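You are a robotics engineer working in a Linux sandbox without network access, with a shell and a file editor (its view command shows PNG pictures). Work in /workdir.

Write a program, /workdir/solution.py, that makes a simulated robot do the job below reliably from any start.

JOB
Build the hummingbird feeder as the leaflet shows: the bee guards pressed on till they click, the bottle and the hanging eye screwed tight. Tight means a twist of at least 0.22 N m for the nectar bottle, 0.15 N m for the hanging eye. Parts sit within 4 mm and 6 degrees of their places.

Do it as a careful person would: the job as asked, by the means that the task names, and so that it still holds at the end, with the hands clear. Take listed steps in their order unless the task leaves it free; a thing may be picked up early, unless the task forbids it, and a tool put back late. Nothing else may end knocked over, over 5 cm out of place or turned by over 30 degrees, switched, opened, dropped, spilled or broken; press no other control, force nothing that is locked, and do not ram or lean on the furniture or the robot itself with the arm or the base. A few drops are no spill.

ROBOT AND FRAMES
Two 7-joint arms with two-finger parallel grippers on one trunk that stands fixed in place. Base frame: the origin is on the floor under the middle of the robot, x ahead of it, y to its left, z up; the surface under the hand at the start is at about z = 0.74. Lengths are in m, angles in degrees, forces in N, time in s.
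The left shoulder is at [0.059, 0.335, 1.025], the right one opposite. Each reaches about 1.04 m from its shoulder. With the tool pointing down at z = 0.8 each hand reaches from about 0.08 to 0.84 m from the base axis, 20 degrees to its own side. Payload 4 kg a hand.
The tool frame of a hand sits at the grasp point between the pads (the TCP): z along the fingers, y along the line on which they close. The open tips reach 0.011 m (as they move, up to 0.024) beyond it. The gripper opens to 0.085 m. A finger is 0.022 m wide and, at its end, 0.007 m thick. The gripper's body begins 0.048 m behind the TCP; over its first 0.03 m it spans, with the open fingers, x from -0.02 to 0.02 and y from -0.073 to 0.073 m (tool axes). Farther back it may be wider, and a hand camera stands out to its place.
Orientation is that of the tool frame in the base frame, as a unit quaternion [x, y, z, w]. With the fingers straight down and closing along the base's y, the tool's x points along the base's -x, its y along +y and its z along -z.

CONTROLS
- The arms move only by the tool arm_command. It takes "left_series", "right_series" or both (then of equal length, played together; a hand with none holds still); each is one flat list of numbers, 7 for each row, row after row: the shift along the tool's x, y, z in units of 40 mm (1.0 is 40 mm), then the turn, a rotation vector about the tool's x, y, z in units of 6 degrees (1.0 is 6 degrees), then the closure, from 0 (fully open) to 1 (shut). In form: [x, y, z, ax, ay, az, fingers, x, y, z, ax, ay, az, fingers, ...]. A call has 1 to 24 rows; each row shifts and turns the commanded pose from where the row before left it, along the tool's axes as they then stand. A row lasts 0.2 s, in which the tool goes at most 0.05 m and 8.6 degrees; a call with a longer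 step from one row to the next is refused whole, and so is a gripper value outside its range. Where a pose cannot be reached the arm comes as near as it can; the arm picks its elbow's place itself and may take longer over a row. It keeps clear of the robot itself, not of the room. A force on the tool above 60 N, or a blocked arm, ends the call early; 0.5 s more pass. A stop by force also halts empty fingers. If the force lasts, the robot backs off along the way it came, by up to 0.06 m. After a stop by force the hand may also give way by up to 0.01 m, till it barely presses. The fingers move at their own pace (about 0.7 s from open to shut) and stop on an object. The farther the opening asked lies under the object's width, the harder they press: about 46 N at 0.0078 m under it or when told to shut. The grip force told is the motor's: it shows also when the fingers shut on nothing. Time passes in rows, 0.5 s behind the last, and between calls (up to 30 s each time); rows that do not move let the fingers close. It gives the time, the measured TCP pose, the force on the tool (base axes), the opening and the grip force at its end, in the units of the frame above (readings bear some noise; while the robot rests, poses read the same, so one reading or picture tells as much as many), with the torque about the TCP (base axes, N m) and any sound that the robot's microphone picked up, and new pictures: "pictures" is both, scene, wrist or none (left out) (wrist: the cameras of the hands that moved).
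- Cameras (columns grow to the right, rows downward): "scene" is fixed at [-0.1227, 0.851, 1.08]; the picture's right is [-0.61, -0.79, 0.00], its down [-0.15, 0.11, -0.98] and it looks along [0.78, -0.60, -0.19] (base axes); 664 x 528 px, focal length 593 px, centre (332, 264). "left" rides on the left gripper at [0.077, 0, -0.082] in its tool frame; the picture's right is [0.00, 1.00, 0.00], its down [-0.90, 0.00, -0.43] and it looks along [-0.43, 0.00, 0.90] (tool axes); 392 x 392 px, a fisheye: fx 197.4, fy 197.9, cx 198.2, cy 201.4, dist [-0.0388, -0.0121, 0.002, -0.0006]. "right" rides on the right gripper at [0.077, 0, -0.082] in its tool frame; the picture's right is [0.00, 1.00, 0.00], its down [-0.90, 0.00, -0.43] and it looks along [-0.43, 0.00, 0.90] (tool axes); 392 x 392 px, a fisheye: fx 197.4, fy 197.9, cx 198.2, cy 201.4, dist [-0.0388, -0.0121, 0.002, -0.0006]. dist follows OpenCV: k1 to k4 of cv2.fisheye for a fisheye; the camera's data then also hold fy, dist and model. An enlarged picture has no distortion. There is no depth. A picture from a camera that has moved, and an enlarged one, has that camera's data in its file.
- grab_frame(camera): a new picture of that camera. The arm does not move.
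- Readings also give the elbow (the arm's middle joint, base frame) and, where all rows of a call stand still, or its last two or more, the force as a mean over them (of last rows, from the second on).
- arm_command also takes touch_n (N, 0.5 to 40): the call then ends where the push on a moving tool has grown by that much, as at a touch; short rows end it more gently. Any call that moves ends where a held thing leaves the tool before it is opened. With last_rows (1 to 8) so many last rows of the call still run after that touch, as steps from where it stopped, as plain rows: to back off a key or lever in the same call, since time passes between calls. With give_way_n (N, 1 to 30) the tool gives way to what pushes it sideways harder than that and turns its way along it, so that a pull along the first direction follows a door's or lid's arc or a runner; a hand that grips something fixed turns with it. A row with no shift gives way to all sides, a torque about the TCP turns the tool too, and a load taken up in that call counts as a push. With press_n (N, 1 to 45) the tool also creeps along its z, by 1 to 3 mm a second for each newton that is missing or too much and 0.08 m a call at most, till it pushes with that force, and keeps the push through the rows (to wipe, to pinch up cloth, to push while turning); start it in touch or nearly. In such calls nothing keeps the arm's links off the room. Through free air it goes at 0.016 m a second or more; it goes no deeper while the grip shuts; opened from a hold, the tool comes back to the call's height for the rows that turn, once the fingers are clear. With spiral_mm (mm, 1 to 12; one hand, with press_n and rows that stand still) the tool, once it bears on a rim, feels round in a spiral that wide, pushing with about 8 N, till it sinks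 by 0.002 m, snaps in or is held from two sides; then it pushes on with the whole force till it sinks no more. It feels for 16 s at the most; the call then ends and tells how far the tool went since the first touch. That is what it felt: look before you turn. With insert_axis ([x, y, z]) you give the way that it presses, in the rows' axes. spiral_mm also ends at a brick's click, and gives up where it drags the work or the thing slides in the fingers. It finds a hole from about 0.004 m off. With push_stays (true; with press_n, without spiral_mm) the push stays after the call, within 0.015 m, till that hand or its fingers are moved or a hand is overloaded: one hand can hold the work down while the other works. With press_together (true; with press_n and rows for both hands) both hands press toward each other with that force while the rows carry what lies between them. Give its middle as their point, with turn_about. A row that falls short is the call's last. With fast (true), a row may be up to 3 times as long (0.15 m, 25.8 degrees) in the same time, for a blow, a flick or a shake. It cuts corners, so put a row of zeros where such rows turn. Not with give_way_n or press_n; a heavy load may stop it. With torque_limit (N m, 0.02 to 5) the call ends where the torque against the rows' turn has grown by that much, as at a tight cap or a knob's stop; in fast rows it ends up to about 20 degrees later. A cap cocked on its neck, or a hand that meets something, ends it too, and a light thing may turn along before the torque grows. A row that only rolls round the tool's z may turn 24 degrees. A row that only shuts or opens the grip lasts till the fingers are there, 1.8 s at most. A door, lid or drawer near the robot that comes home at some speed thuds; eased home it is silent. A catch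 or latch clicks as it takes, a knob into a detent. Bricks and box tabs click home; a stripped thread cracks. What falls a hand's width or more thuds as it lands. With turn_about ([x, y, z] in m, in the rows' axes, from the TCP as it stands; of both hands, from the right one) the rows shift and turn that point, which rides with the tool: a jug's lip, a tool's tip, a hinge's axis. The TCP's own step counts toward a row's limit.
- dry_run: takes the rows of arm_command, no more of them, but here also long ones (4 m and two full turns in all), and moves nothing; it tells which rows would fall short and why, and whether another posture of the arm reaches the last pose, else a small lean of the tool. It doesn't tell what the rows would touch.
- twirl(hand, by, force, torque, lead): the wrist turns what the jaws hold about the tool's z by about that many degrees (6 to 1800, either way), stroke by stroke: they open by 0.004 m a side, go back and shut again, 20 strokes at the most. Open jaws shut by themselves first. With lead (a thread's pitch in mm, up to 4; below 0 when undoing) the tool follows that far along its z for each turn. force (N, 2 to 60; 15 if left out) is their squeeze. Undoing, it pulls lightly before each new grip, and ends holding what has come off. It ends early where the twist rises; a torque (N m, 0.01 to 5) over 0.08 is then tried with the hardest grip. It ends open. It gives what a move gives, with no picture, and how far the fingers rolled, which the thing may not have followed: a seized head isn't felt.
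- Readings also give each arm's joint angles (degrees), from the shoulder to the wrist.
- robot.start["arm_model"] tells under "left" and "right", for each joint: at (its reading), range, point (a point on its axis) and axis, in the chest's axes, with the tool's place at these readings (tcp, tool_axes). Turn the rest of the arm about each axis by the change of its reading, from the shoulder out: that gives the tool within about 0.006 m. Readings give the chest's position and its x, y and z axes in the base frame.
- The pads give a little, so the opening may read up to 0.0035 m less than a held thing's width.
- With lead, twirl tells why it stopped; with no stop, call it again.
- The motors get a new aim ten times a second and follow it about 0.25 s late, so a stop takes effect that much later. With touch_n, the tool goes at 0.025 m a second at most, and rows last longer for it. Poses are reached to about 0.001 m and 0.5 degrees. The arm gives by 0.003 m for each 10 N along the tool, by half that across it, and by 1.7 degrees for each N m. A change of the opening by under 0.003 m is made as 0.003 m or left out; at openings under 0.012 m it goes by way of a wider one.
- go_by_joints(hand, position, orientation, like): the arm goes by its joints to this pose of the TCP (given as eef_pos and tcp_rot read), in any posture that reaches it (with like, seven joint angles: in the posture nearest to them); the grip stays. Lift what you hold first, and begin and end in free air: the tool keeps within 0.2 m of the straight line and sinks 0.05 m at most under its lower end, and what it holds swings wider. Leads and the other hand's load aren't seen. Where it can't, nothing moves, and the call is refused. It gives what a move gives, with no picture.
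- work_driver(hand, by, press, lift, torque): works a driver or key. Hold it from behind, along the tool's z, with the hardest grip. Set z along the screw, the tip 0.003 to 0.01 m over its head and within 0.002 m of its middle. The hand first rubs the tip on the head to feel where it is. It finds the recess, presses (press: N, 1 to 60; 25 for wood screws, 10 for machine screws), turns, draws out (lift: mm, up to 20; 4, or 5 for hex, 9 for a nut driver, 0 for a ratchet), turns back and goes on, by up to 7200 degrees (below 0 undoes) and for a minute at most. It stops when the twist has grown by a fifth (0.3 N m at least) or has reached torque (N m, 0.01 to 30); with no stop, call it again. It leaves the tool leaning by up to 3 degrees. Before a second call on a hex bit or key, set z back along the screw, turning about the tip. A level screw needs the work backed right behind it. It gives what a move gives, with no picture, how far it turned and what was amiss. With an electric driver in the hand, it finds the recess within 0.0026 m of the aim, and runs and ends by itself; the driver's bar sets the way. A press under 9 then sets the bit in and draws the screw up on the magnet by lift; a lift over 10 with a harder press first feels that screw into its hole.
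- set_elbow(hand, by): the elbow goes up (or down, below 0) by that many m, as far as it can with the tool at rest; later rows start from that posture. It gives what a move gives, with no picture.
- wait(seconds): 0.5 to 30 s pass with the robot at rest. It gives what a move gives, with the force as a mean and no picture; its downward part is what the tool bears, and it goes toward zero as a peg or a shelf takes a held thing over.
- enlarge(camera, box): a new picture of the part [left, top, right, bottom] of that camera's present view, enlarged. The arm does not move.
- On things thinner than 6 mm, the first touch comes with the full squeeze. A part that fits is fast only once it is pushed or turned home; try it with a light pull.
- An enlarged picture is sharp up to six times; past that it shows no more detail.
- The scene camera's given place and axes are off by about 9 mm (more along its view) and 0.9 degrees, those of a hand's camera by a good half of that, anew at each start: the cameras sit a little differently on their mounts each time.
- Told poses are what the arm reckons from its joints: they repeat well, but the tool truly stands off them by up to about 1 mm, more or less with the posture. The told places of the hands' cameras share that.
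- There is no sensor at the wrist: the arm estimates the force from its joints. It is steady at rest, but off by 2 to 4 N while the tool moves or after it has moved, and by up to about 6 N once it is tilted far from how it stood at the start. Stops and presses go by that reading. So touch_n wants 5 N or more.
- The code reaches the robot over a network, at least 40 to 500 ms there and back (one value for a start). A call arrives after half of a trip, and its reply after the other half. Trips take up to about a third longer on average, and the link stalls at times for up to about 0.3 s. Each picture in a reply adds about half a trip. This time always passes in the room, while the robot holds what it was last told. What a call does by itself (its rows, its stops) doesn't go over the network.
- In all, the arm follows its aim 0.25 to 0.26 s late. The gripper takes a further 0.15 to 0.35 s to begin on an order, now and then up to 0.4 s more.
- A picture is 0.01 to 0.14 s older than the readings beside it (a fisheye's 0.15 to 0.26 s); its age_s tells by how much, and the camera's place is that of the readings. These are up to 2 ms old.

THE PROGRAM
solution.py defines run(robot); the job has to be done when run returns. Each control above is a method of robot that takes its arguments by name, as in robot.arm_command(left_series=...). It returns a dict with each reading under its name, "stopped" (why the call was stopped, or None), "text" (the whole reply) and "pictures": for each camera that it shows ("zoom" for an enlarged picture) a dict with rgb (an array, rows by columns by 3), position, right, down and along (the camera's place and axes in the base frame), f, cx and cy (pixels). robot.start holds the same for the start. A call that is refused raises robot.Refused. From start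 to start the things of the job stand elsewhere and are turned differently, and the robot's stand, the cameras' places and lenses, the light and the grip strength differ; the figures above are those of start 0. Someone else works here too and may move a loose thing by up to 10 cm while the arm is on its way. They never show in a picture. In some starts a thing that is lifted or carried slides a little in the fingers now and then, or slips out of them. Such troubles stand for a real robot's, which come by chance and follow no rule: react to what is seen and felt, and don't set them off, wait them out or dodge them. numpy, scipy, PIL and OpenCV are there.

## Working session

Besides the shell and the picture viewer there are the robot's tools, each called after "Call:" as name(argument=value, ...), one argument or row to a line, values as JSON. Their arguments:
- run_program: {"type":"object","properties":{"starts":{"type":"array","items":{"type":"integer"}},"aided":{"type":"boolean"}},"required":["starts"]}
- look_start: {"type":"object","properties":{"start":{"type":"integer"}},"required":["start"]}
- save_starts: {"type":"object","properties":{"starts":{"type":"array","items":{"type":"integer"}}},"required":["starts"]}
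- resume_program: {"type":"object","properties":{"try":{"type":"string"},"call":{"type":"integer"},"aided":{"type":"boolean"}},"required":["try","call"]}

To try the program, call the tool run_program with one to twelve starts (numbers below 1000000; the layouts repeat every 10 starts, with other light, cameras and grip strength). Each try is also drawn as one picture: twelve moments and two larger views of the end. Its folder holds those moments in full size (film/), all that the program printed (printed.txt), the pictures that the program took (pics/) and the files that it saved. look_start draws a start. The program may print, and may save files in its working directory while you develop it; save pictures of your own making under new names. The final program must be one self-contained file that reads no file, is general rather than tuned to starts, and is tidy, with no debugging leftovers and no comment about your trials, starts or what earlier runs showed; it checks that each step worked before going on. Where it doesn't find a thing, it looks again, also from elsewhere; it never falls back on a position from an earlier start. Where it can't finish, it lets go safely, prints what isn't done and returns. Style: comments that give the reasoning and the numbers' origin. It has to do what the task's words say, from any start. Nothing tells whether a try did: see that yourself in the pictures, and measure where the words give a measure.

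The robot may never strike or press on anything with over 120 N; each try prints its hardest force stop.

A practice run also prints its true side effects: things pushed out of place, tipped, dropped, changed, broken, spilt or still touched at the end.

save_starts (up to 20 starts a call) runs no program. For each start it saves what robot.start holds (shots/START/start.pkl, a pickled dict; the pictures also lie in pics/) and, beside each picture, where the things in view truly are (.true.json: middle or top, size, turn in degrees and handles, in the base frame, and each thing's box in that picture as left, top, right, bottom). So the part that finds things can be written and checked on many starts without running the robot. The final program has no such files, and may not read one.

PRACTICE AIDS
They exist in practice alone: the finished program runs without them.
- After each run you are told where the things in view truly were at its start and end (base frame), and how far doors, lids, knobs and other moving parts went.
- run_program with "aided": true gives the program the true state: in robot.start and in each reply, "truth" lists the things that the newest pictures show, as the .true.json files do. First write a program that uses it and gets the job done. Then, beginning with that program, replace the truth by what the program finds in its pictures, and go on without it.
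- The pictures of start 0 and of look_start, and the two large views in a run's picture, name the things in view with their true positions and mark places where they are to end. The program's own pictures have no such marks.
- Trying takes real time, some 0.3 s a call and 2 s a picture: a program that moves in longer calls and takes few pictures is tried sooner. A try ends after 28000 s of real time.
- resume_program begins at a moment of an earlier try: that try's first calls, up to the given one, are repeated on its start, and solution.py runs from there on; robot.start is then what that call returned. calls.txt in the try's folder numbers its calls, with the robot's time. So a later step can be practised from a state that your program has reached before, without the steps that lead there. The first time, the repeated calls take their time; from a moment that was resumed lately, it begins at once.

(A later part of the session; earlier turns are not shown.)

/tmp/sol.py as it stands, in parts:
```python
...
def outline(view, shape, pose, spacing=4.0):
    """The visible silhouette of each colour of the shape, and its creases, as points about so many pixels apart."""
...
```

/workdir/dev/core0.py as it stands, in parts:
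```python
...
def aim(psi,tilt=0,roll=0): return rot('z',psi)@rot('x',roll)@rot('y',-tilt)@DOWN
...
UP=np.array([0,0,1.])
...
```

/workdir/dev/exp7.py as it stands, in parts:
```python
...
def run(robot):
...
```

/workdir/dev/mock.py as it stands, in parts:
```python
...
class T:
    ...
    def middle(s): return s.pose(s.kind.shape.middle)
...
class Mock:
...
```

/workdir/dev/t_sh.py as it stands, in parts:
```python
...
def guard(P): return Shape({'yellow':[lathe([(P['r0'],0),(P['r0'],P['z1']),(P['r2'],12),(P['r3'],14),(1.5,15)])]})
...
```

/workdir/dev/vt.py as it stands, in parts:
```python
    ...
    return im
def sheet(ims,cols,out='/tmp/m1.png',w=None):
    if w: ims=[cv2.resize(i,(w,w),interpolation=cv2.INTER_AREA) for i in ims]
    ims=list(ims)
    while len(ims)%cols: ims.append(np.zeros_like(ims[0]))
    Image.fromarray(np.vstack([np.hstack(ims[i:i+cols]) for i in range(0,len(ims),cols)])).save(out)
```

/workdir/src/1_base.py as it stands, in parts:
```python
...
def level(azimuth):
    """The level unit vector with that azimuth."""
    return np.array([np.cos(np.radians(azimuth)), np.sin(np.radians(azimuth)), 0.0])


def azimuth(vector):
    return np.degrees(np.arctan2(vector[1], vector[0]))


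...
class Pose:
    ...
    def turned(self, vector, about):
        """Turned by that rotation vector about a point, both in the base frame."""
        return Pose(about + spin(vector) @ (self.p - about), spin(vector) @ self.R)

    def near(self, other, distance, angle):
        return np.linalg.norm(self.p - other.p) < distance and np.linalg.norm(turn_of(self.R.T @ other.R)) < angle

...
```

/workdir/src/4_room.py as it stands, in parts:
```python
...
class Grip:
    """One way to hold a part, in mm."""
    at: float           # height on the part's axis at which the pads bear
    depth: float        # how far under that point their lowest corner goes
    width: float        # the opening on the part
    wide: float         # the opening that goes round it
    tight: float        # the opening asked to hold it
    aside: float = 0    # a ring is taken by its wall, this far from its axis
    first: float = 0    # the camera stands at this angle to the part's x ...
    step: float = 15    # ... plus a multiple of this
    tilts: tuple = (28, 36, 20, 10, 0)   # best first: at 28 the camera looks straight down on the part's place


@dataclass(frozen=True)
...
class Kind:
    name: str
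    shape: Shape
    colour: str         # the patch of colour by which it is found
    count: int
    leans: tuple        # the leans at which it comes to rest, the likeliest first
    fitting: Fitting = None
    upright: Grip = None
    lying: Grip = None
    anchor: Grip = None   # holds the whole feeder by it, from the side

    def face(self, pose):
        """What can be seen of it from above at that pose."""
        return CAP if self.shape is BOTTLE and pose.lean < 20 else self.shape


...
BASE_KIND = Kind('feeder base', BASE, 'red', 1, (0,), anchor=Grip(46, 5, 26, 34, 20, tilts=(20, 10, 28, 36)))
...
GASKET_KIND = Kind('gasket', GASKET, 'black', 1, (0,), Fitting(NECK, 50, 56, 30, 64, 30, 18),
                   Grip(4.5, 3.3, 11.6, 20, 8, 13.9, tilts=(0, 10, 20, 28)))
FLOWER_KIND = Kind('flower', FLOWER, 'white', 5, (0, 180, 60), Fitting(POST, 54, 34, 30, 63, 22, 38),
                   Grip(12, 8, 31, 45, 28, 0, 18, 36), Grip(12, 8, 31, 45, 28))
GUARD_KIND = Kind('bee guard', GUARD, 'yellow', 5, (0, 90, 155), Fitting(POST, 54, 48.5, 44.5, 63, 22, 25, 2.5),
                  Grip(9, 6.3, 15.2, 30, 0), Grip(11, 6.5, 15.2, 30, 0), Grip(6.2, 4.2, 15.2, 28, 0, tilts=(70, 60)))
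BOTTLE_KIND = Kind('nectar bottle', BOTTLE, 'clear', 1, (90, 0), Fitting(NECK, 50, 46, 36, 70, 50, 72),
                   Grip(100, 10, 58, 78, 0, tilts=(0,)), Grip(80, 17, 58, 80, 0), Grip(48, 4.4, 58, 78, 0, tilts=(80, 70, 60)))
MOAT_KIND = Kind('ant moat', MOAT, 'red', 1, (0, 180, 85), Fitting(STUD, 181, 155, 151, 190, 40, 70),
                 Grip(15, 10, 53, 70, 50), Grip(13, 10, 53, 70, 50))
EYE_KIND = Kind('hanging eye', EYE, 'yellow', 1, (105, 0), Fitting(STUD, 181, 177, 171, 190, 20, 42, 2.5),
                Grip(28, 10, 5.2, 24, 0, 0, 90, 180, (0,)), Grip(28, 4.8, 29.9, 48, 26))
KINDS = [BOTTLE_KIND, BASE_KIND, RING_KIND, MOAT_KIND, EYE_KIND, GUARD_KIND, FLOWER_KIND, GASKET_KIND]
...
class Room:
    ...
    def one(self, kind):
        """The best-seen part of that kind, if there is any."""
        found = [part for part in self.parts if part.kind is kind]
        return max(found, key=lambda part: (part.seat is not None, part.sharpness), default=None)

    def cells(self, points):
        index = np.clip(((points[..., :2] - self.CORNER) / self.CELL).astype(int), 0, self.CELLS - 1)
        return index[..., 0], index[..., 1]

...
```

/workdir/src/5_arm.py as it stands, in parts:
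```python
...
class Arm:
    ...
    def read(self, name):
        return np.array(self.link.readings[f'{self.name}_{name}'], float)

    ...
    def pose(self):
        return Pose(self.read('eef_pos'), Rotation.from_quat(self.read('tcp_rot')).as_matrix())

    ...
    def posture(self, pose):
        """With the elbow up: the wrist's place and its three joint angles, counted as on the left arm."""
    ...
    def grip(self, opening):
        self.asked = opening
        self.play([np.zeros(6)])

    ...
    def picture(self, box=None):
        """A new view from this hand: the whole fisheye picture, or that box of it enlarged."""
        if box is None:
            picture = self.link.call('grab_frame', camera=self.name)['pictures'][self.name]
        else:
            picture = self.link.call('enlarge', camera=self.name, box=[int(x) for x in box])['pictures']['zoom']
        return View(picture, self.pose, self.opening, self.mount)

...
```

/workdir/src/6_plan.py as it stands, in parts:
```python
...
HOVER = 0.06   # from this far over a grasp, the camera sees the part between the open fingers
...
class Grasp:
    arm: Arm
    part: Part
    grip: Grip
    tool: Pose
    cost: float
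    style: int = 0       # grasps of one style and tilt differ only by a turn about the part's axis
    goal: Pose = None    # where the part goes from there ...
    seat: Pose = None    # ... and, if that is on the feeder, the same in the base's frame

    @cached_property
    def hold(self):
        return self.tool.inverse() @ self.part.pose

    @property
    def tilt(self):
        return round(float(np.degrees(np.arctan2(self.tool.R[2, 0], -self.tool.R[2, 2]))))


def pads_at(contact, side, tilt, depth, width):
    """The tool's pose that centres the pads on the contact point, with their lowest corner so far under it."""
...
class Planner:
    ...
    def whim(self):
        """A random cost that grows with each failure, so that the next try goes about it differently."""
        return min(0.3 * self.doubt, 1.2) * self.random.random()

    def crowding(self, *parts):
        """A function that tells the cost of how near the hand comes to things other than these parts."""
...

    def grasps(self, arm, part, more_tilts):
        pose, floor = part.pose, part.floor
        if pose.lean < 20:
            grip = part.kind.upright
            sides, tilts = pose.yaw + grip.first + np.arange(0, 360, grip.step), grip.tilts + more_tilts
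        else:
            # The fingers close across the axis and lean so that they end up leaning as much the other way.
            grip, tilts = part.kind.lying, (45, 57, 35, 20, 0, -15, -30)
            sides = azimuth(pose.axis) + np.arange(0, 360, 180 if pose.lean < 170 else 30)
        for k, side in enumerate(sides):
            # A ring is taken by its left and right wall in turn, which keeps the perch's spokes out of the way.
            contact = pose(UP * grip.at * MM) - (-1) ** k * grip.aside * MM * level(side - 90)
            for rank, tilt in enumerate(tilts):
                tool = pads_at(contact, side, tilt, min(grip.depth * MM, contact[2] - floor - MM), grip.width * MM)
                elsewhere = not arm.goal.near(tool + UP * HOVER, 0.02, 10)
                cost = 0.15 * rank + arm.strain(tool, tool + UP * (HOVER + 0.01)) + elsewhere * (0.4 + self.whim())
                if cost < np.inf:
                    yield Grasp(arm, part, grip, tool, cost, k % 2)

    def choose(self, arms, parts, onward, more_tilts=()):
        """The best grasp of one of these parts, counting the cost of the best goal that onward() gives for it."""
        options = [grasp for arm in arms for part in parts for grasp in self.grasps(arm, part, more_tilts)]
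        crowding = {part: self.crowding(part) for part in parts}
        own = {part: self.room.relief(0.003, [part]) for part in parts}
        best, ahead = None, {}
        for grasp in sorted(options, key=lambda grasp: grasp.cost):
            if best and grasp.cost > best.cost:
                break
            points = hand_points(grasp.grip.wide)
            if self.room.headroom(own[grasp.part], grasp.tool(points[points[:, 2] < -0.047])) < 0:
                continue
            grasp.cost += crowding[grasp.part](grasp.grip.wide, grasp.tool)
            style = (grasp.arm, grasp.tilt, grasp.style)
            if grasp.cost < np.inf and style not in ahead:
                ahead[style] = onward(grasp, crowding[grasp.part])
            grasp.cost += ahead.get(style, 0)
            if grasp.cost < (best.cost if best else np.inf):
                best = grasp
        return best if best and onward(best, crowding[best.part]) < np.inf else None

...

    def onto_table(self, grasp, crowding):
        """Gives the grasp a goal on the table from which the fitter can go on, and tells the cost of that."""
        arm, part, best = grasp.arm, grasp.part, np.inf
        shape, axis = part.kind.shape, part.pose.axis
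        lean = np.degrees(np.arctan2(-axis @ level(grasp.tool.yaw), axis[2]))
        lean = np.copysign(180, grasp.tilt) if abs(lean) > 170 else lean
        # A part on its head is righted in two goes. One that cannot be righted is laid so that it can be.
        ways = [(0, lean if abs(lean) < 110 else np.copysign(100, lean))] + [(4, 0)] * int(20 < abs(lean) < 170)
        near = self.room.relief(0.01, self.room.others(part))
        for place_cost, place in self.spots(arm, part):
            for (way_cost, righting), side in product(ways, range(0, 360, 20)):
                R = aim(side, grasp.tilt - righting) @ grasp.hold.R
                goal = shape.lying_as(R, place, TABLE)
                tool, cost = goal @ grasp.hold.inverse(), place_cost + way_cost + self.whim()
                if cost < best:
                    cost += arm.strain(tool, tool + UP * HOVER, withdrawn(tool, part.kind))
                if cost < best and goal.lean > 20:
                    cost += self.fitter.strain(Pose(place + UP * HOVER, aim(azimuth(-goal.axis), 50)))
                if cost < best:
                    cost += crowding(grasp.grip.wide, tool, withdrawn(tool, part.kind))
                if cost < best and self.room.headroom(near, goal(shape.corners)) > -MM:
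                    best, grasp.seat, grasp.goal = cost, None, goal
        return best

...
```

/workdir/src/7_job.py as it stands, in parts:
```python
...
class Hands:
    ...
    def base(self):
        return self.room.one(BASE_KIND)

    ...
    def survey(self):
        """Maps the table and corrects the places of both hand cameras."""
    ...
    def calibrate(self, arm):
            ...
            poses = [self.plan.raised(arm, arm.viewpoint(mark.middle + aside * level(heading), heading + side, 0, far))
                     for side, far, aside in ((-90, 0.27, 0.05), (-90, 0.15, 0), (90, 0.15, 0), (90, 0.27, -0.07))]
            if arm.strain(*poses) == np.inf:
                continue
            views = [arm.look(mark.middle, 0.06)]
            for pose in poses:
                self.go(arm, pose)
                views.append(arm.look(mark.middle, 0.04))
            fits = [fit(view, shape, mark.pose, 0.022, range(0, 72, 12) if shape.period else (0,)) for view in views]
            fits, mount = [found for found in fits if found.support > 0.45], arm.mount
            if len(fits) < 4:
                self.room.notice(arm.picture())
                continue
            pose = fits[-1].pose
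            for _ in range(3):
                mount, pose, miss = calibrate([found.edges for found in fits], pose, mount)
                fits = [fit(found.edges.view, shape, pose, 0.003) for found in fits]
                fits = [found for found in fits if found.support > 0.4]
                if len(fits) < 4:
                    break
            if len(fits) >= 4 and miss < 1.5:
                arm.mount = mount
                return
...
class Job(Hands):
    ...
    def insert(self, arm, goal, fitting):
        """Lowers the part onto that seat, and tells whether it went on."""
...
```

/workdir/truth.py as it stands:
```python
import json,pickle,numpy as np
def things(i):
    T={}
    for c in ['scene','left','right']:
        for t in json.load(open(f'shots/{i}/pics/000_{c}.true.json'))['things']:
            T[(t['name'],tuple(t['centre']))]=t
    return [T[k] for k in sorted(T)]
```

```bash
cd /workdir; export OMP_NUM_THREADS=1 OPENBLAS_NUM_THREADS=1; cat > /tmp/t1.py <<'EOF'
import sys;sys.path.insert(0,'/workdir/dev')
import mock as M
from mock import *
of=M.fit;oc=M.calibrate
def fit(view,shape,guess,reach,*a,**k):
    f=of(view,shape,guess,reach,*a,**k)
    if sys._getframe(2).f_code.co_name=='calibrate' or sys._getframe(1).f_code.co_name=='calibrate': print('   fit',reach,round(f.support,2),f.seen,f.pose.p.round(4))
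    return f
def cal(*a):
    r=oc(*a);print('  cal',(r[0]*[1e3,1e3,1e3,1,1,1]).round(2),r[2]);return r
M.fit=fit;M.calibrate=cal
os_=Arm.strain
def strain(s,*p):
    r=os_(s,*p)
    if sys._getframe(1).f_code.co_name=='calibrate': print(' strain',s.name,[round(os_(s,x),2) for x in p],sys._getframe(1).f_locals['mark'].middle.round(3),[np.round(s.posture(x)[1:]) for x in p])
    return r
Arm.strain=strain
for n in map(int,sys.argv[1:]):
    m=Mock(n);j=Job(m);print(n,{k:(h.err*[1e3,1e3,1e3,1,1,1]).round(2) for k,h in m.h.items()})
    try: j.survey()
    except Trouble as e: print(e)
EOF
python3 /tmp/t1.py 4 8 | cut -c1-250
```

```text
4 {'left': array([-2.61, -0.7 ,  6.65,  0.26, -0.66, -0.  ]), 'right': array([-2.49,  0.59, -6.43,  0.1 ,  0.09,  0.63])}
 strain right [0, np.float64(0.02), np.float64(0.02), 0] [ 0.522 -0.12   0.747] [array([ 0., 66., 86.]), array([ 0., 45., 91.]), array([  0.,  45., -91.]), array([  0.,  54., -85.])]
   fit 0.022 0.98 123 [ 0.5218 -0.1201  0.74  ]
   fit 0.022 1.0 169 [ 0.5206 -0.122   0.74  ]
   fit 0.022 0.55 166 [ 0.52   -0.1219  0.74  ]
   fit 0.022 0.48 176 [ 0.5163 -0.1125  0.74  ]
   fit 0.022 1.0 172 [ 0.515  -0.1123  0.74  ]
  cal [-2.6   0.65 -6.28  0.1   0.1   0.63] 0.26217784621545837
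   fit 0.003 0.98 121 [ 0.518  -0.1171  0.74  ]
   fit 0.003 1.0 167 [ 0.518 -0.117  0.74 ]
   fit 0.003 0.99 161 [ 0.518 -0.117  0.74 ]
   fit 0.003 1.0 164 [ 0.518 -0.117  0.74 ]
   fit 0.003 1.0 165 [ 0.518 -0.117  0.74 ]
  cal [-2.54  0.61 -6.32  0.1   0.09  0.63] 0.2257808957429917
   fit 0.003 0.99 121 [ 0.518  -0.1171  0.74  ]
   fit 0.003 1.0 167 [ 0.518 -0.117  0.74 ]
   fit 0.003 1.0 159 [ 0.518 -0.117  0.74 ]
   fit 0.003 1.0 165 [ 0.518 -0.117  0.74 ]
   fit 0.003 1.0 169 [ 0.518 -0.117  0.74 ]
  cal [-2.54  0.61 -6.32  0.1   0.09  0.63] 0.22466720231643733
   fit 0.003 0.99 121 [ 0.518  -0.1171  0.74  ]
   fit 0.003 1.0 166 [ 0.518 -0.117  0.74 ]
   fit 0.003 1.0 159 [ 0.518 -0.117  0.74 ]
   fit 0.003 1.0 164 [ 0.518 -0.117  0.74 ]
   fit 0.003 1.0 170 [ 0.518 -0.117  0.74 ]
 strain left [0, np.float64(0.02), np.float64(0.02), 0] [0.539 0.242 0.747] [array([ 0., 64., 86.]), array([ 0., 42., 91.]), array([  0.,  42., -91.]), array([  0.,  52., -85.])]
   fit 0.022 0.91 121 [0.5393 0.2475 0.74  ]
   fit 0.022 0.57 167 [0.5315 0.2461 0.74  ]
   fit 0.022 0.19 165 [0.5333 0.2475 0.74  ]
   fit 0.022 0.19 172 [0.5363 0.249  0.74  ]
   fit 0.022 0.38 167 [0.5388 0.2499 0.74  ]
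 strain left [np.float64(0.68), np.float64(0.02), np.float64(0.02), 0] [0.61  0.054 0.747] [array([ 0., 84., 87.]), array([ 0., 60., 91.]), array([  0.,  60., -91.]), array([  0.,  65., -86.])]
   fit 0.022 0.0 0 [0.6096 0.0535 0.74  ]
   fit 0.022 0.55 168 [0.6051 0.0581 0.74  ]
   fit 0.022 0.19 167 [0.6073 0.0589 0.74  ]
   fit 0.022 0.2 168 [0.6106 0.0596 0.74  ]
   fit 0.022 0.43 169 [0.6132 0.0599 0.74  ]
 strain left [0, np.float64(0.02), np.float64(0.02), 0] [0.507 0.441 0.743] [array([ 0., 60., 86.]), array([ 0., 38., 92.]), array([  0.,  38., -92.]), array([  0.,  50., -84.])]
   fit 0.022 0.0 0 [0.5067 0.4411 0.74  ]
   fit 0.022 0.54 283 [0.5006 0.4397 0.74  ]
   fit 0.022 0.37 273 [0.5012 0.4409 0.74  ]
   fit 0.022 0.37 279 [0.5031 0.4452 0.74  ]
   fit 0.022 0.55 273 [0.5062 0.4466 0.74  ]
 strain left [inf, np.float64(0.16), np.float64(0.16), 0] [ 0.522 -0.12   0.747] [array([ 0., 95., 87.]), array([ 0., 66., 91.]), array([  0.,  66., -91.]), array([  0.,  69., -86.])]
 strain left [inf, np.float64(0.93), np.float64(0.93), np.float64(0.36)] [0.689 0.005 0.747] [array([  0., 104.,  87.]), array([ 0., 82., 91.]), array([  0.,  82., -91.]), array([  0.,  78., -87.])]
 strain left [inf, inf, inf, np.float64(0.73)] [0.755 0.079 0.747] [array([  0., 104.,  87.]), array([ 0., 96., 91.]), array([  0.,  96., -91.]), array([  0.,  85., -87.])]
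the left camera could not be checked
8 {'left': array([-6.95, -5.35, -5.44, -0.14, -0.93, -0.08]), 'right': array([-3.83,  3.57,  3.83,  0.56,  0.31, -0.02])}
 strain right [np.float64(0.47), np.float64(0.02), np.float64(0.02), 0] [ 0.654 -0.418  0.747] [array([ 0., 80., 87.]), array([ 0., 57., 91.]), array([  0.,  57., -91.]), array([  0.,  63., -86.])]
   fit 0.022 0.92 105 [ 0.6537 -0.4177  0.74  ]
   fit 0.022 0.57 166 [ 0.6533 -0.4142  0.74  ]
   fit 0.022 0.2 164 [ 0.6553 -0.4153  0.74  ]
   fit 0.022 0.2 168 [ 0.6507 -0.4124  0.74  ]
   fit 0.022 0.5 169 [ 0.6531 -0.4137  0.74  ]
 strain right [np.float64(0.96), np.float64(0.06), np.float64(0.06), 0] [0.569 0.054 0.747] [array([ 0., 91., 87.]), array([ 0., 64., 91.]), array([  0.,  64., -91.]), array([  0.,  68., -86.])]
   fit 0.022 0.0 0 [0.569  0.0538 0.74  ]
   fit 0.022 0.5 169 [0.5685 0.052  0.74  ]
   fit 0.022 0.48 168 [0.5708 0.0524 0.74  ]
   fit 0.022 0.2 166 [0.5653 0.0514 0.74  ]
   fit 0.022 0.46 167 [0.5679 0.0521 0.74  ]
 strain right [inf, inf, inf, np.float64(0.52)] [ 0.764 -0.166  0.747] [array([  0., 104.,  87.]), array([ 0., 89., 91.]), array([  0.,  89., -91.]), array([  0.,  81., -87.])]
 strain right [inf, inf, inf, inf] [ 0.878 -0.252  0.747] [array([  0., 102.,  87.]), array([ 0., 96., 91.]), array([  0.,  96., -91.]), array([  0., 104., -87.])]
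 strain right [inf, inf, inf, inf] [0.569 0.385 0.743] [array([  0., 101.,  88.]), array([ 0., 95., 91.]), array([  0.,  95., -91.]), array([  0., 103., -87.])]
the right camera could not be checked
```

```bash
cd /workdir; python3 - <<'EOF'
import re
def sub(f,a,b,n=1):
    s=open(f).read();assert s.count(a)>=1,(f,a);open(f,'w').write(s.replace(a,b) if n==0 else s.replace(a,b,n))
sub('src/7_job.py',"""            fits = [fit(view, shape, mark.pose, 0.022, range(0, 72, 12) if shape.period else (0,)) for view in views]
""","""            # An error along the camera's axis makes the mark look higher or lower than it is.
            turns, spread = range(0, 72, 12) if shape.period else (0,), [0.02, 0.02, 0.015, 0, 0, 15]
            fits = [fit(view, shape, mark.pose, 0.022, turns, spread) for view in views]
""")
sub('src/7_job.py',"            pose = fits[-1].pose\n","            pose = Pose(fits[-1].pose.p * FLAT + UP * mark.floor, fits[-1].pose.R)\n")
sub('src/4_room.py',"Grip(4.5, 3.3, 11.6, 20, 8, 13.9, tilts=(0, 10, 20, 28))","Grip(6, 4.8, 11.6, 20, 8, 13.9, tilts=(0, 10))")
sub('src/6_plan.py',"""                if cost < best and goal.lean > 20:
                    cost += self.fitter.strain(Pose(place + UP * HOVER, aim(azimuth(-goal.axis), 50)))
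""","""                if cost < best and goal.lean > 20:
                    cost += self.righting(part.kind.lying, goal, crowding)
""")
sub('src/6_plan.py',"""    def onto_table(self, grasp, crowding):""","""    def righting(self, grip, pose, crowding):
        \"\"\"The cost of standing a part up where it lies at that pose, for the arm that does it more easily.\"\"\"
        side, tilt = azimuth(-pose.axis), 45 if pose.lean < 95 else 57
        before = pads_at(pose(UP * grip.at * MM), side, tilt, grip.depth * MM, grip.width * MM)
        after = Pose(before.p * FLAT + UP * (TABLE + grip.at * MM), aim(side, tilt - pose.lean))
        cost = min(arm.strain(before, before + UP * HOVER, after) for arm in (self.fitter, self.helper))
        return cost + crowding(grip.wide, before, after) if cost < np.inf else cost

    def onto_table(self, grasp, crowding):""")
sub('src/6_plan.py',"(way_cost, righting), side in product","(way_cost, turn), side in product")
sub('src/6_plan.py',"grasp.tilt - righting)","grasp.tilt - turn)")
EOF
cat > /tmp/t2.py <<'EOF'
import sys;sys.path.insert(0,'/workdir/dev')
import mock as M
from mock import *
for n,K in((1,BOTTLE_KIND),(5,EYE_KIND)):
    m=Mock(n);j=Job(m);j.survey();P=j.plan
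    j.room.parts=[p for p in j.room.parts if p.kind in(K,BASE_KIND)]
    p=j.room.one(K);print(p.middle,azimuth(p.pose.axis),p.pose.lean,j.base.pose.p, [ (y,j.room.fixed[j.room.cells(np.array([[x,y,0] for x in np.arange(0.85,1.05,0.02)]))].round(2)) for y in(0,0.05,0.1,0.15)])
    for arm in(j.left,j.right):
        g=p.kind.lying
        for side in(0,180):
            for tilt in(70,57,45,35,20,0,-15,-30):
                tool=pads_at(p.pose(UP*g.at*MM),azimuth(p.pose.axis)+side,tilt,g.depth*MM,g.width*MM);w=arm.posture(tool)
                st=arm.strain(tool,tool+UP*0.07)
                if np.linalg.norm(w[0]-arm.shoulder)<0.76: print(arm.name,side,tilt,round(st,2),np.linalg.norm(w[0]-arm.shoulder).round(3),np.round(w[1:]),P.crowding(p)(g.wide,tool))
EOF
export OMP_NUM_THREADS=1 OPENBLAS_NUM_THREADS=1;python3 /tmp/t2.py
```

```text
[0.8424507  0.01463953 0.769     ] 62.2156494985305 90.0 [0.62595463 0.23718368 0.74      ] [(0, array([0.74, 0.74, 0.74, 0.74, 0.74, 0.74, 0.74, 0.74, 0.74, 0.74, 0.74],
      dtype=float32)), (0.05, array([0.74, 0.74, 0.74, 0.74, 0.74, 0.74, 0.74, 0.74, 0.74, 0.74, 0.74],
      dtype=float32)), (0.1, array([0.74, 0.74, 0.74, 0.74, 0.74, 0.74, 0.74, 0.74, 0.74, 0.74, 0.74],
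      dtype=float32)), (0.15, array([0.74, 0.74, 0.74, 0.74, 0.74, 0.78, 0.83, 0.87, 0.92, 0.96, 1.  ],
      dtype=float32))]
right 0 70 0.47 0.679 [-83. -49.  55.] inf
right 0 57 0.49 0.682 [  75.   43. -104.] 0
right 0 45 0.75 0.702 [ 49.  46. -78.] 0
right 0 35 inf 0.729 [ 29.  60. -57.] 0
right 180 -30 inf 0.746 [ 22.  71. 131.] 0
[ 0.83090057 -0.11203611  0.74739662] -79.81711814107246 105.00000000000001 [0.68616994 0.28181934 0.74      ] [(0, array([0.74, 0.74, 0.74, 0.74, 0.74, 0.74, 0.74, 0.74, 0.74, 0.74, 0.74],
      dtype=float32)), (0.05, array([0.74, 0.74, 0.74, 0.74, 0.74, 0.74, 0.74, 0.74, 0.74, 0.74, 0.74],
      dtype=float32)), (0.1, array([0.74, 0.74, 0.74, 0.74, 0.74, 0.74, 0.74, 0.74, 0.74, 0.74, 0.74],
      dtype=float32)), (0.15, array([0.74, 0.74, 0.74, 0.74, 0.74, 0.78, 0.83, 0.87, 0.92, 0.96, 1.  ],
      dtype=float32))]
left 0 70 inf 0.753 [-73.  65.  95.] inf
left 0 57 inf 0.754 [-57.  66.  82.] 0
```

```bash
cd /workdir; cat > dev/ed.py <<'EOF'
def sub(f,a,b,n=1):
    import glob
    f=glob.glob(f'/workdir/src/{f}_*.py')[0] if isinstance(f,int) else f
    s=open(f).read();assert s.count(a)>=1,(f,a);assert n==0 or s.count(a)==1,('many',a);open(f,'w').write(s.replace(a,b))
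EOF
python3 - <<'EOF'
import sys;sys.path.insert(0,'/workdir/dev')
from ed import sub
sub(4,"""    tilts: tuple = (28, 36, 20, 10, 0)   # best first: at 28 the camera looks straight down on the part's place
""","""    tilts: tuple = (28, 36, 20, 10, 0)   # best first: at 28 the camera looks straight down on the part's place
    banks: tuple = (0,)   # the hand may lean this far sideways round a lying part, to reach farther
""")
sub(4,"    lying: Grip = None\n","    lying: tuple = ()     # best first\n")
sub(4,"Grip(12, 8, 31, 45, 28, 0, 18, 36), Grip(12, 8, 31, 45, 28))","Grip(12, 8, 31, 45, 28, 0, 18, 36), (Grip(12, 8, 31, 45, 28),))")
sub(4,"Grip(9, 6.3, 15.2, 30, 0), Grip(11, 6.5, 15.2, 30, 0), Grip(6.2,","Grip(9, 6.3, 15.2, 30, 0), (Grip(11, 6.5, 15.2, 30, 0),),\n                  Grip(6.2,")
sub(4,"Grip(80, 17, 58, 80, 0), Grip(48,","\n                   (Grip(80, 17, 58, 80, 0), Grip(80, 10, 58, 74, 0, banks=(20, -20))),\n                   Grip(48,")
sub(4,"tilts=(0,)), \n","tilts=(0,)),\n")
sub(4,"Grip(13, 10, 53, 70, 50))","(Grip(13, 10, 53, 70, 50),))")
sub(4,"(0,)), Grip(28, 4.8, 29.9, 48, 26))","(0,)),\n                (Grip(28, 4.8, 29.9, 48, 26), Grip(4.6, 2, 21.2, 29, 0, banks=(22, -22))))")
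s=open('/workdir/src/6_plan.py').read()
a=s.index("    def grasps(self");b=s.index("    def choose(")
s=s[:a]+'''    def grasps(self, arm, part, more_tilts):
        pose, floor, grip = part.pose, part.floor, part.kind.upright
        if pose.lean < 20:
            grips, sides, tilts = [grip], pose.yaw + grip.first + np.arange(0, 360, grip.step), grip.tilts + more_tilts
        else:
            # The fingers close across the axis and lean so that they end up leaning as much the other way.
            grips, tilts = part.kind.lying, (45, 57, 35, 20, 0, -15, -30)
            sides = azimuth(pose.axis) + np.arange(0, 360, 180 if pose.lean < 170 else 30)
        for grip, (k, side), (rank, tilt) in product(grips, enumerate(sides), enumerate(tilts)):
            # A ring is taken by its left and right wall in turn, which keeps the perch's spokes out of the way.
            contact = pose(UP * grip.at * MM) - (-1) ** k * grip.aside * MM * level(side - 90)
            square = pads_at(contact, side, tilt, min(grip.depth * MM, contact[2] - floor - MM), grip.width * MM)
            for bank in grip.banks:
                tool = square.turned(level(side) * bank, contact)
                elsewhere = not arm.goal.near(tool + UP * HOVER, 0.02, 10)
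                cost = (0.15 * rank + abs(bank) / 10 + arm.strain(tool, tool + UP * (HOVER + 0.01))
                        + elsewhere * (0.4 + self.whim()))
                if cost < np.inf:
                    yield Grasp(arm, part, grip, tool, cost, (tilt, bank, k % 2))

'''+s[b:]
open('/workdir/src/6_plan.py','w').write(s)
sub(6,"    style: int = 0       # grasps of one style and tilt differ only by a turn about the part's axis","    style: tuple = ()    # grasps of one style differ only by a turn about the part's axis")
sub(6,"style = (grasp.arm, grasp.tilt, grasp.style)","style = (grasp.arm, grasp.style)")
sub(6,"self.righting(part.kind.lying, goal","self.righting(part.kind.lying[0], goal")
EOF
export OMP_NUM_THREADS=1 OPENBLAS_NUM_THREADS=1; cat > dev/mk.sh <<'EOF'
#!/bin/bash
# mk.sh trouble starts...
cd /workdir; export OMP_NUM_THREADS=1 OPENBLAS_NUM_THREADS=1; t=$1; shift
printf '%s\n' "$@" | xargs -P 2 -I{} sh -c "timeout 280 python3 dev/mock.py $t {} > /tmp/mock_{}.txt 2>&1"
for n in "$@"; do cat /tmp/mock_$n.txt | grep -v -E "mounted (flower|perch|gasket|ant)|engaged|left takes (flower|bee|gasket|perch|ant|feeder)|right takes bee guard.*0.792|hand in (gasket|feeder base)$|takes (nectar|hanging).*tilt 0 " | uniq | cut -c1-200; done
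EOF
chmod +x dev/mk.sh; dev/mk.sh 0 1 2 3 4 5 6 7 8 9
```

```text
=== start 1
   [82] MOCK left puts gasket [0.535 0.095 0.743] fall 0.0 lean 0
   [431] MOCK right takes nectar bottle w=57.6 shift=0.1 [0.843 0.014 0.769] tilt 40 j7 67
   [439] MOCK right puts nectar bottle [0.565 0.065 0.769] fall -0.3 lean 90
   [461] MOCK left takes nectar bottle w=57.6 shift=0.1 [0.565 0.065 0.769] tilt 45 j7 136
   [474] MOCK left puts nectar bottle [0.595 0.455 0.813] fall -0.0 lean 0
ant moat: it has slid in the fingers
   [612] MOCK left puts ant moat [0.595 0.455 0.75 ] fall 0.0 lean 0
   [668] MOCK left takes hanging eye w=21.3 shift=0.2 [0.611 0.003 0.747] tilt 49 j7 -28
   [676] MOCK left puts hanging eye [0.565 0.035 0.749] fall -0.3 lean 104
   [705] MOCK right takes hanging eye w=29.1 shift=0.1 [0.565 0.035 0.747] tilt 57 j7 128
   [716] MOCK right puts hanging eye [0.565 0.005 0.761] fall 0.0 lean 0
The feeder is built.
=== 1: clock 871 cpu 57 calls 581 pics 129 real 80; mounted 16 clicks 5 tight [np.float64(0.44), np.float64(0.53)]
=== start 2
   [79] MOCK left takes nectar bottle w=57.6 shift=0.1 [0.607 0.267 0.769] tilt 45 j7 137
   [87] MOCK left puts nectar bottle [0.595 0.425 0.813] fall 0.0 lean 0
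ant moat: it has slid in the fingers
   [565] MOCK left puts ant moat [0.625 0.455 0.75 ] fall -0.0 lean 0
ant moat: it has slid in the fingers
   [590] MOCK left puts ant moat [0.595 0.095 0.75 ] fall -0.0 lean 0
ant moat: it has slid in the fingers
   [617] MOCK left puts ant moat [0.625 0.515 0.75 ] fall 0.0 lean 0
   [678] MOCK left takes hanging eye w=21.3 shift=0.2 [ 0.637 -0.259  0.747] tilt 49 j7 32
   [686] MOCK left puts hanging eye [0.565 0.005 0.749] fall -0.3 lean 104
   [712] MOCK right takes hanging eye w=29.1 shift=0.2 [0.565 0.005 0.747] tilt 57 j7 135
   [723] MOCK right puts hanging eye [0.565 0.005 0.762] fall 0.0 lean 0
The feeder is built.
=== 2: clock 886 cpu 53 calls 600 pics 142 real 76; mounted 16 clicks 5 tight [np.float64(0.4), np.float64(0.55)]
=== start 3
   [82] MOCK left puts gasket [ 0.595 -0.025  0.743] fall 0.0 lean 0
   [99] MOCK right takes nectar bottle w=57.9 shift=0.0 [0.769 0.032 0.769] tilt 45 j7 98
   [110] MOCK right puts nectar bottle [0.625 0.035 0.813] fall -0.0 lean 0
   [178] MOCK COLLISION left hand in gasket 1.2 [ 0.593 -0.04   0.768] ['fit_gasket', 'put_on', 'fetch', 'take', 'close', 'grip']
gasket: the fingers missed the gasket
   [179] MOCK COLLISION left hand in gasket 1.1 [ 0.593 -0.04   0.768] ['recover', 'free', 'let_go', 'relax']
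   [196] MOCK COLLISION left hand in gasket 1.1 [ 0.593 -0.04   0.768] ['fit_gasket', 'put_on', 'fetch', 'take', 'close', 'grip']
gasket: the fingers missed the gasket
   [197] MOCK COLLISION left hand in gasket 1.0 [ 0.593 -0.04   0.768] ['recover', 'free', 'let_go', 'relax']
gasket: the fingers missed the gasket
   [235] MOCK COLLISION left hand in gasket 1.2 [ 0.593 -0.04   0.768] ['fit_gasket', 'put_on', 'fetch', 'take', 'close', 'grip']
gasket: the fingers missed the gasket
   [236] MOCK COLLISION left hand in gasket 1.1 [ 0.593 -0.04   0.768] ['recover', 'free', 'let_go', 'relax']
gasket: the fingers missed the gasket
   [276] MOCK COLLISION left hand in gasket 1.2 [ 0.593 -0.04   0.768] ['fit_gasket', 'put_on', 'fetch', 'take', 'close', 'grip']
gasket: the fingers missed the gasket
   [277] MOCK COLLISION left hand in gasket 1.3 [ 0.593 -0.04   0.768] ['recover', 'free', 'let_go', 'relax']
gasket: the fingers missed the gasket
   [330] MOCK COLLISION right hand in gasket 1.2 [ 0.593 -0.04   0.768] ['fit_gasket', 'put_on', 'fetch', 'take', 'close', 'grip']
gasket: the fingers missed the gasket
   [331] MOCK COLLISION right hand in gasket 1.2 [ 0.593 -0.04   0.768] ['recover', 'free', 'let_go', 'relax']
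gasket: the fingers missed the gasket
Not done: gasket, flower, bee guard, nectar bottle, ant moat, hanging eye
=== 3: clock 369 cpu 25 calls 240 pics 77 real 34; mounted 2 clicks 0 tight []
=== start 4
   [78] MOCK left puts bee guard [0.595 0.365 0.748] fall -0.0 lean 0
   [429] MOCK left takes nectar bottle w=57.6 shift=0.1 [0.484 0.154 0.769] tilt 20 j7 -81
   [439] MOCK left puts nectar bottle [0.595 0.425 0.813] fall -0.0 lean 0
   [464] MOCK touch rim 3.1
   [465] MOCK touch rim 3.1
   [474] MOCK touch rim 3.0
   [475] MOCK touch rim 3.0
   [484] MOCK touch rim 3.7
   [485] MOCK touch rim 3.7
   [642] MOCK left takes hanging eye w=21.3 shift=0.0 [0.545 0.025 0.747] tilt 29 j7 66
   [649] MOCK left puts hanging eye [0.565 0.035 0.749] fall -0.3 lean 104
   [677] MOCK right takes hanging eye w=29.1 shift=0.2 [0.565 0.035 0.747] tilt 57 j7 128
   [689] MOCK right puts hanging eye [0.565 0.005 0.761] fall -0.0 lean 0
hanging eye: a part that is in the way cannot be moved
Not done: hanging eye
=== 4: clock 738 cpu 54 calls 526 pics 138 real 72; mounted 15 clicks 5 tight [np.float64(0.61)]
=== start 5
   [405] MOCK left takes nectar bottle w=57.9 shift=0.0 [0.693 0.093 0.769] tilt 57 j7 -5
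   [414] MOCK left puts nectar bottle [0.595 0.095 0.813] fall -0.0 lean 0
   [443] MOCK touch rim 3.0
   [444] MOCK touch rim 3.1
   [453] MOCK touch rim 3.2
   [454] MOCK touch rim 3.2
   [463] MOCK touch rim 4.5
   [464] MOCK touch rim 4.5
   [473] MOCK touch rim 2.7
   [474] MOCK touch rim 2.7
   [483] MOCK touch rim 4.1
   [484] MOCK touch rim 4.1
   [618] MOCK left takes hanging eye w=21.3 shift=0.0 [ 0.831 -0.112  0.747] tilt 49 j7 115
   [626] MOCK left puts hanging eye [0.565 0.005 0.749] fall -0.2 lean 104
   [652] MOCK right takes hanging eye w=29.1 shift=0.2 [0.565 0.005 0.747] tilt 57 j7 135
   [663] MOCK right puts hanging eye [0.565 0.005 0.761] fall 0.0 lean 0
The feeder is built.
=== 5: clock 818 cpu 35 calls 576 pics 129 real 53; mounted 16 clicks 5 tight [np.float64(0.44), np.float64(0.52)]
=== start 6
   [84] MOCK left puts bee guard [0.625 0.335 0.748] fall -0.0 lean 0
   [234] MOCK right takes flower w=30.9 shift=0.4 [ 0.627 -0.385  0.747] tilt 28 j7 1
   [241] MOCK right puts flower [ 0.565 -0.234  0.747] fall -0.0 lean 0
   [289] MOCK right takes flower w=30.9 shift=0.8 [ 0.933 -0.195  0.747] tilt 36 j7 15
   [296] MOCK right puts flower [ 0.655 -0.116  0.747] fall -0.0 lean 0
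   [490] MOCK left puts nectar bottle [0.625 0.335 0.813] fall -0.0 lean 0
   [651] MOCK left takes hanging eye w=21.3 shift=0.0 [ 0.751 -0.073  0.747] tilt 49 j7 36
   [658] MOCK left puts hanging eye [ 0.565 -0.025  0.749] fall -0.3 lean 104
   [688] MOCK right takes hanging eye w=29.1 shift=0.2 [ 0.565 -0.025  0.747] tilt 57 j7 137
   [700] MOCK right puts hanging eye [ 0.565 -0.025  0.761] fall -0.0 lean 0
The feeder is built.
=== 6: clock 856 cpu 51 calls 579 pics 125 real 71; mounted 16 clicks 5 tight [np.float64(0.4), np.float64(0.6)]
=== start 7
   [82] MOCK left puts bee guard [0.565 0.275 0.748] fall -0.0 lean 0
   [101] MOCK left puts gasket [0.595 0.605 0.743] fall 0.0 lean 0
   [122] MOCK left puts flower [0.565 0.035 0.747] fall -0.0 lean 0
flower: the flower is not where it was seen
   [325] MOCK right takes flower w=31.2 shift=0.6 [ 0.65  -0.275  0.747] tilt 28 j7 -48
   [332] MOCK right puts flower [ 0.565 -0.174  0.747] fall -0.0 lean 0
   [531] MOCK right puts nectar bottle [ 0.565 -0.025  0.813] fall -0.0 lean 0
   [694] MOCK left takes hanging eye w=21.3 shift=0.0 [ 0.718 -0.001  0.747] tilt 29 j7 25
   [701] MOCK left puts hanging eye [0.565 0.005 0.749] fall -0.3 lean 104
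   [727] MOCK right takes hanging eye w=29.1 shift=0.1 [0.565 0.005 0.747] tilt 57 j7 135
   [739] MOCK right puts hanging eye [0.565 0.005 0.762] fall 0.0 lean 0
The feeder is built.
=== 7: clock 896 cpu 50 calls 612 pics 135 real 71; mounted 16 clicks 5 tight [np.float64(0.42), np.float64(0.53)]
=== start 8
   [227] MOCK right takes flower w=31.2 shift=0.6 [ 0.653 -0.414  0.747] tilt 28 j7 -89
   [235] MOCK right puts flower [ 0.595 -0.055  0.747] fall -0.0 lean 0
   [282] MOCK right takes flower w=30.9 shift=0.8 [ 0.875 -0.251  0.747] tilt 36 j7 -37
   [290] MOCK right puts flower [ 0.595 -0.056  0.747] fall 0.0 lean 0
   [454] MOCK right takes bee guard w=15.0 shift=0.0 [ 0.814 -0.325  0.747] tilt 28 j7 -2
   [463] MOCK right puts bee guard [ 0.565 -0.025  0.747] fall -0.0 lean 0
   [507] MOCK left takes nectar bottle w=57.9 shift=0.0 [ 0.751 -0.004  0.769] tilt 45 j7 -43
   [517] MOCK left puts nectar bottle [0.625 0.395 0.813] fall -0.0 lean 0
   [548] MOCK touch rim 3.0
   [549] MOCK touch rim 3.0
   [558] MOCK touch rim 3.0
   [559] MOCK touch rim 3.0
   [568] MOCK touch rim 2.4
   [569] MOCK touch rim 2.4
   [707] MOCK right takes hanging eye w=29.1 shift=0.2 [ 0.689 -0.167  0.747] tilt 57 j7 0
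   [716] MOCK right puts hanging eye [ 0.565 -0.025  0.761] fall 0.0 lean 0
The feeder is built.
=== 8: clock 879 cpu 28 calls 608 pics 131 real 48; mounted 16 clicks 5 tight [np.float64(0.34), np.float64(0.57)]
=== start 9
   [246] MOCK left puts flower [0.625 0.396 0.747] fall -0.0 lean 0
   [418] MOCK left takes nectar bottle w=57.6 shift=0.1 [0.726 0.041 0.769] tilt 35 j7 -92
   [427] MOCK left puts nectar bottle [0.595 0.395 0.813] fall 0.0 lean 0
ant moat: it has slid in the fingers
   [563] MOCK left puts ant moat [0.595 0.395 0.75 ] fall 0.0 lean 0
ant moat: it has slid in the fingers
   [589] MOCK left puts ant moat [0.625 0.395 0.75 ] fall 0.0 lean 0
ant moat: it has slid in the fingers
   [614] MOCK left puts ant moat [0.595 0.395 0.75 ] fall -0.0 lean 0
ant moat: it has slid in the fingers
   [640] MOCK left puts ant moat [0.655 0.395 0.75 ] fall -0.0 lean 0
   [704] MOCK left takes hanging eye w=21.6 shift=0.1 [ 0.506 -0.038  0.747] tilt 22 j7 -86
   [713] MOCK left puts hanging eye [0.565 0.035 0.749] fall -0.3 lean 104
   [740] MOCK right takes hanging eye w=29.1 shift=0.2 [0.565 0.035 0.747] tilt 57 j7 128
   [752] MOCK right puts hanging eye [0.565 0.005 0.762] fall 0.0 lean 0
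The feeder is built.
=== 9: clock 908 cpu 58 calls 627 pics 149 real 79; mounted 16 clicks 5 tight [np.float64(0.42), np.float64(0.49)]
```

```bash
cd /workdir; grep gasket /tmp/mock_3.txt | head -5; grep -h "takes gasket" /tmp/mock_?.txt | head -20; tail -16 /tmp/mock_4.txt; sed -i 's/Grip(28, 4.8, 29.9, 48, 26)/Grip(28, 4.1, 29.9, 48, 26)/' src/4_room.py
cat > /tmp/t3.py <<'EOF'
import sys;sys.path.insert(0,'/workdir/dev')
import mock as M
from mock import *
def draw(v,items,k=1.5,text=''):
    im=cv2.resize(v.picture['rgb'],None,fx=k,fy=k,interpolation=cv2.INTER_CUBIC)
    hid=cv2.resize(v.hidden,None,fx=k,fy=k,interpolation=cv2.INTER_NEAREST)
    cs,_=cv2.findContours(hid,cv2.RETR_LIST,cv2.CHAIN_APPROX_NONE);cv2.drawContours(im,cs,-1,(255,0,255),1)
    for shape,pose in items:
        for c in outline(v,shape,pose,3.0):
            for u in c.pixels: cv2.circle(im,tuple(int(x) for x in (u+0.5)*k*16-8),12,(0,255,255),-1,cv2.LINE_AA,4)
    cv2.putText(im,text,(4,18),0,0.5,(255,255,255),1)
    return im
of=M.fit;ims=[]
def fit(view,shape,guess,reach,*a,**k):
    f=of(view,shape,guess,reach,*a,**k);fr=sys._getframe(1)
    if fr.f_code.co_name=='line_up' and fr.f_locals['kind'] in(BOTTLE_KIND,MOAT_KIND,EYE_KIND):
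        t=f"{fr.f_locals['kind'].name} s{f.support:.2f} n{f.seen} d{((f.pose.p-guess.p)*1e3).round(1)}";print(t);ims.append(draw(view,[(shape,f.pose)],text=t))
    return f
M.fit=fit
m=Mock(int(sys.argv[1]));run(m)
ims=ims[:2]+ims[-6:]
while len(ims)%4: ims.append(ims[0]*0)
Image.fromarray(np.vstack([np.hstack(ims[i:i+4]) for i in range(0,len(ims),4)])).save('/tmp/m1.png')
EOF
export OMP_NUM_THREADS=1 OPENBLAS_NUM_THREADS=1;python3 /tmp/t3.py 8 | grep -v MOCK
```

```text
   [74] MOCK left takes gasket w=11.4 shift=0.1 [0.595 0.206 0.743] tilt 0 j7 -12
   [82] MOCK left puts gasket [ 0.595 -0.025  0.743] fall 0.0 lean 0
   [178] MOCK COLLISION left hand in gasket 1.2 [ 0.593 -0.04   0.768] ['fit_gasket', 'put_on', 'fetch', 'take', 'close', 'grip']
gasket: the fingers missed the gasket
   [179] MOCK COLLISION left hand in gasket 1.1 [ 0.593 -0.04   0.768] ['recover', 'free', 'let_go', 'relax']
   [75] MOCK left takes gasket w=11.4 shift=0.1 [0.59  0.118 0.743] tilt 0 j7 -21
   [119] MOCK left takes gasket w=11.4 shift=0.1 [0.535 0.095 0.743] tilt 0 j7 -26
   [145] MOCK left takes gasket w=11.7 shift=0.1 [0.531 0.283 0.743] tilt 10 j7 -8
   [74] MOCK left takes gasket w=11.4 shift=0.1 [0.595 0.206 0.743] tilt 0 j7 -12
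   [131] MOCK left takes gasket w=11.7 shift=0.1 [0.503 0.443 0.743] tilt 10 j7 26
   [101] MOCK left takes gasket w=11.4 shift=0.1 [0.533 0.35  0.743] tilt 10 j7 6
   [121] MOCK left takes gasket w=12.0 shift=0.2 [0.546 0.281 0.743] tilt 10 j7 -8
   [93] MOCK left takes gasket w=11.4 shift=0.1 [0.57  0.147 0.743] tilt 0 j7 -19
   [179] MOCK left takes gasket w=12.0 shift=0.2 [0.595 0.605 0.743] tilt 10 j7 37
   [114] MOCK left takes gasket w=11.7 shift=0.1 [0.554 0.389 0.743] tilt 10 j7 12
   [103] MOCK left takes gasket w=11.7 shift=0.1 [0.53  0.447 0.743] tilt 10 j7 24
   [609] MOCK mounted ant moat off 0.13 z 151.0 yaw -9.1
   [642] MOCK left takes hanging eye w=21.3 shift=0.0 [0.545 0.025 0.747] tilt 29 j7 66
   [649] MOCK left puts hanging eye [0.565 0.035 0.749] fall -0.3 lean 104
   [677] MOCK right takes hanging eye w=29.1 shift=0.2 [0.565 0.035 0.747] tilt 57 j7 128
   [689] MOCK right puts hanging eye [0.565 0.005 0.761] fall -0.0 lean 0
hanging eye: a part that is in the way cannot be moved
hanging eye: a part that is in the way cannot be moved
hanging eye: a part that is in the way cannot be moved
hanging eye: a part that is in the way cannot be moved
hanging eye: a part that is in the way cannot be moved
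hanging eye: a part that is in the way cannot be moved
hanging eye: a part that is in the way cannot be moved
hanging eye: a part that is in the way cannot be moved
hanging eye: a part that is in the way cannot be moved
Not done: hanging eye
=== 4: clock 738 cpu 54 calls 526 pics 138 real 72; mounted 15 clicks 5 tight [np.float64(0.61)]
nectar bottle s1.00 n33 d[-0.   0.1  0. ]
nectar bottle s0.56 n27 d[-0.1 -2.7  0. ]
nectar bottle s1.00 n33 d[ 0. -0.  0.]
nectar bottle s0.56 n27 d[2.9 0.  0. ]
nectar bottle s1.00 n33 d[-0.   0.1  0. ]
nectar bottle s0.48 n27 d[ 2.5 -0.5  0. ]
nectar bottle s1.00 n33 d[-0. -0.  0.]
nectar bottle s0.48 n27 d[-1.2  2.9  0. ]
ant moat s0.90 n334 d[-0.1  0.1  0. ]
ant moat s0.75 n16 d[0. 0. 0.]
hanging eye s1.00 n44 d[-0.  -0.1  0. ]
hanging eye s0.76 n21 d[0.1 0.2 0. ]
The feeder is built.
```

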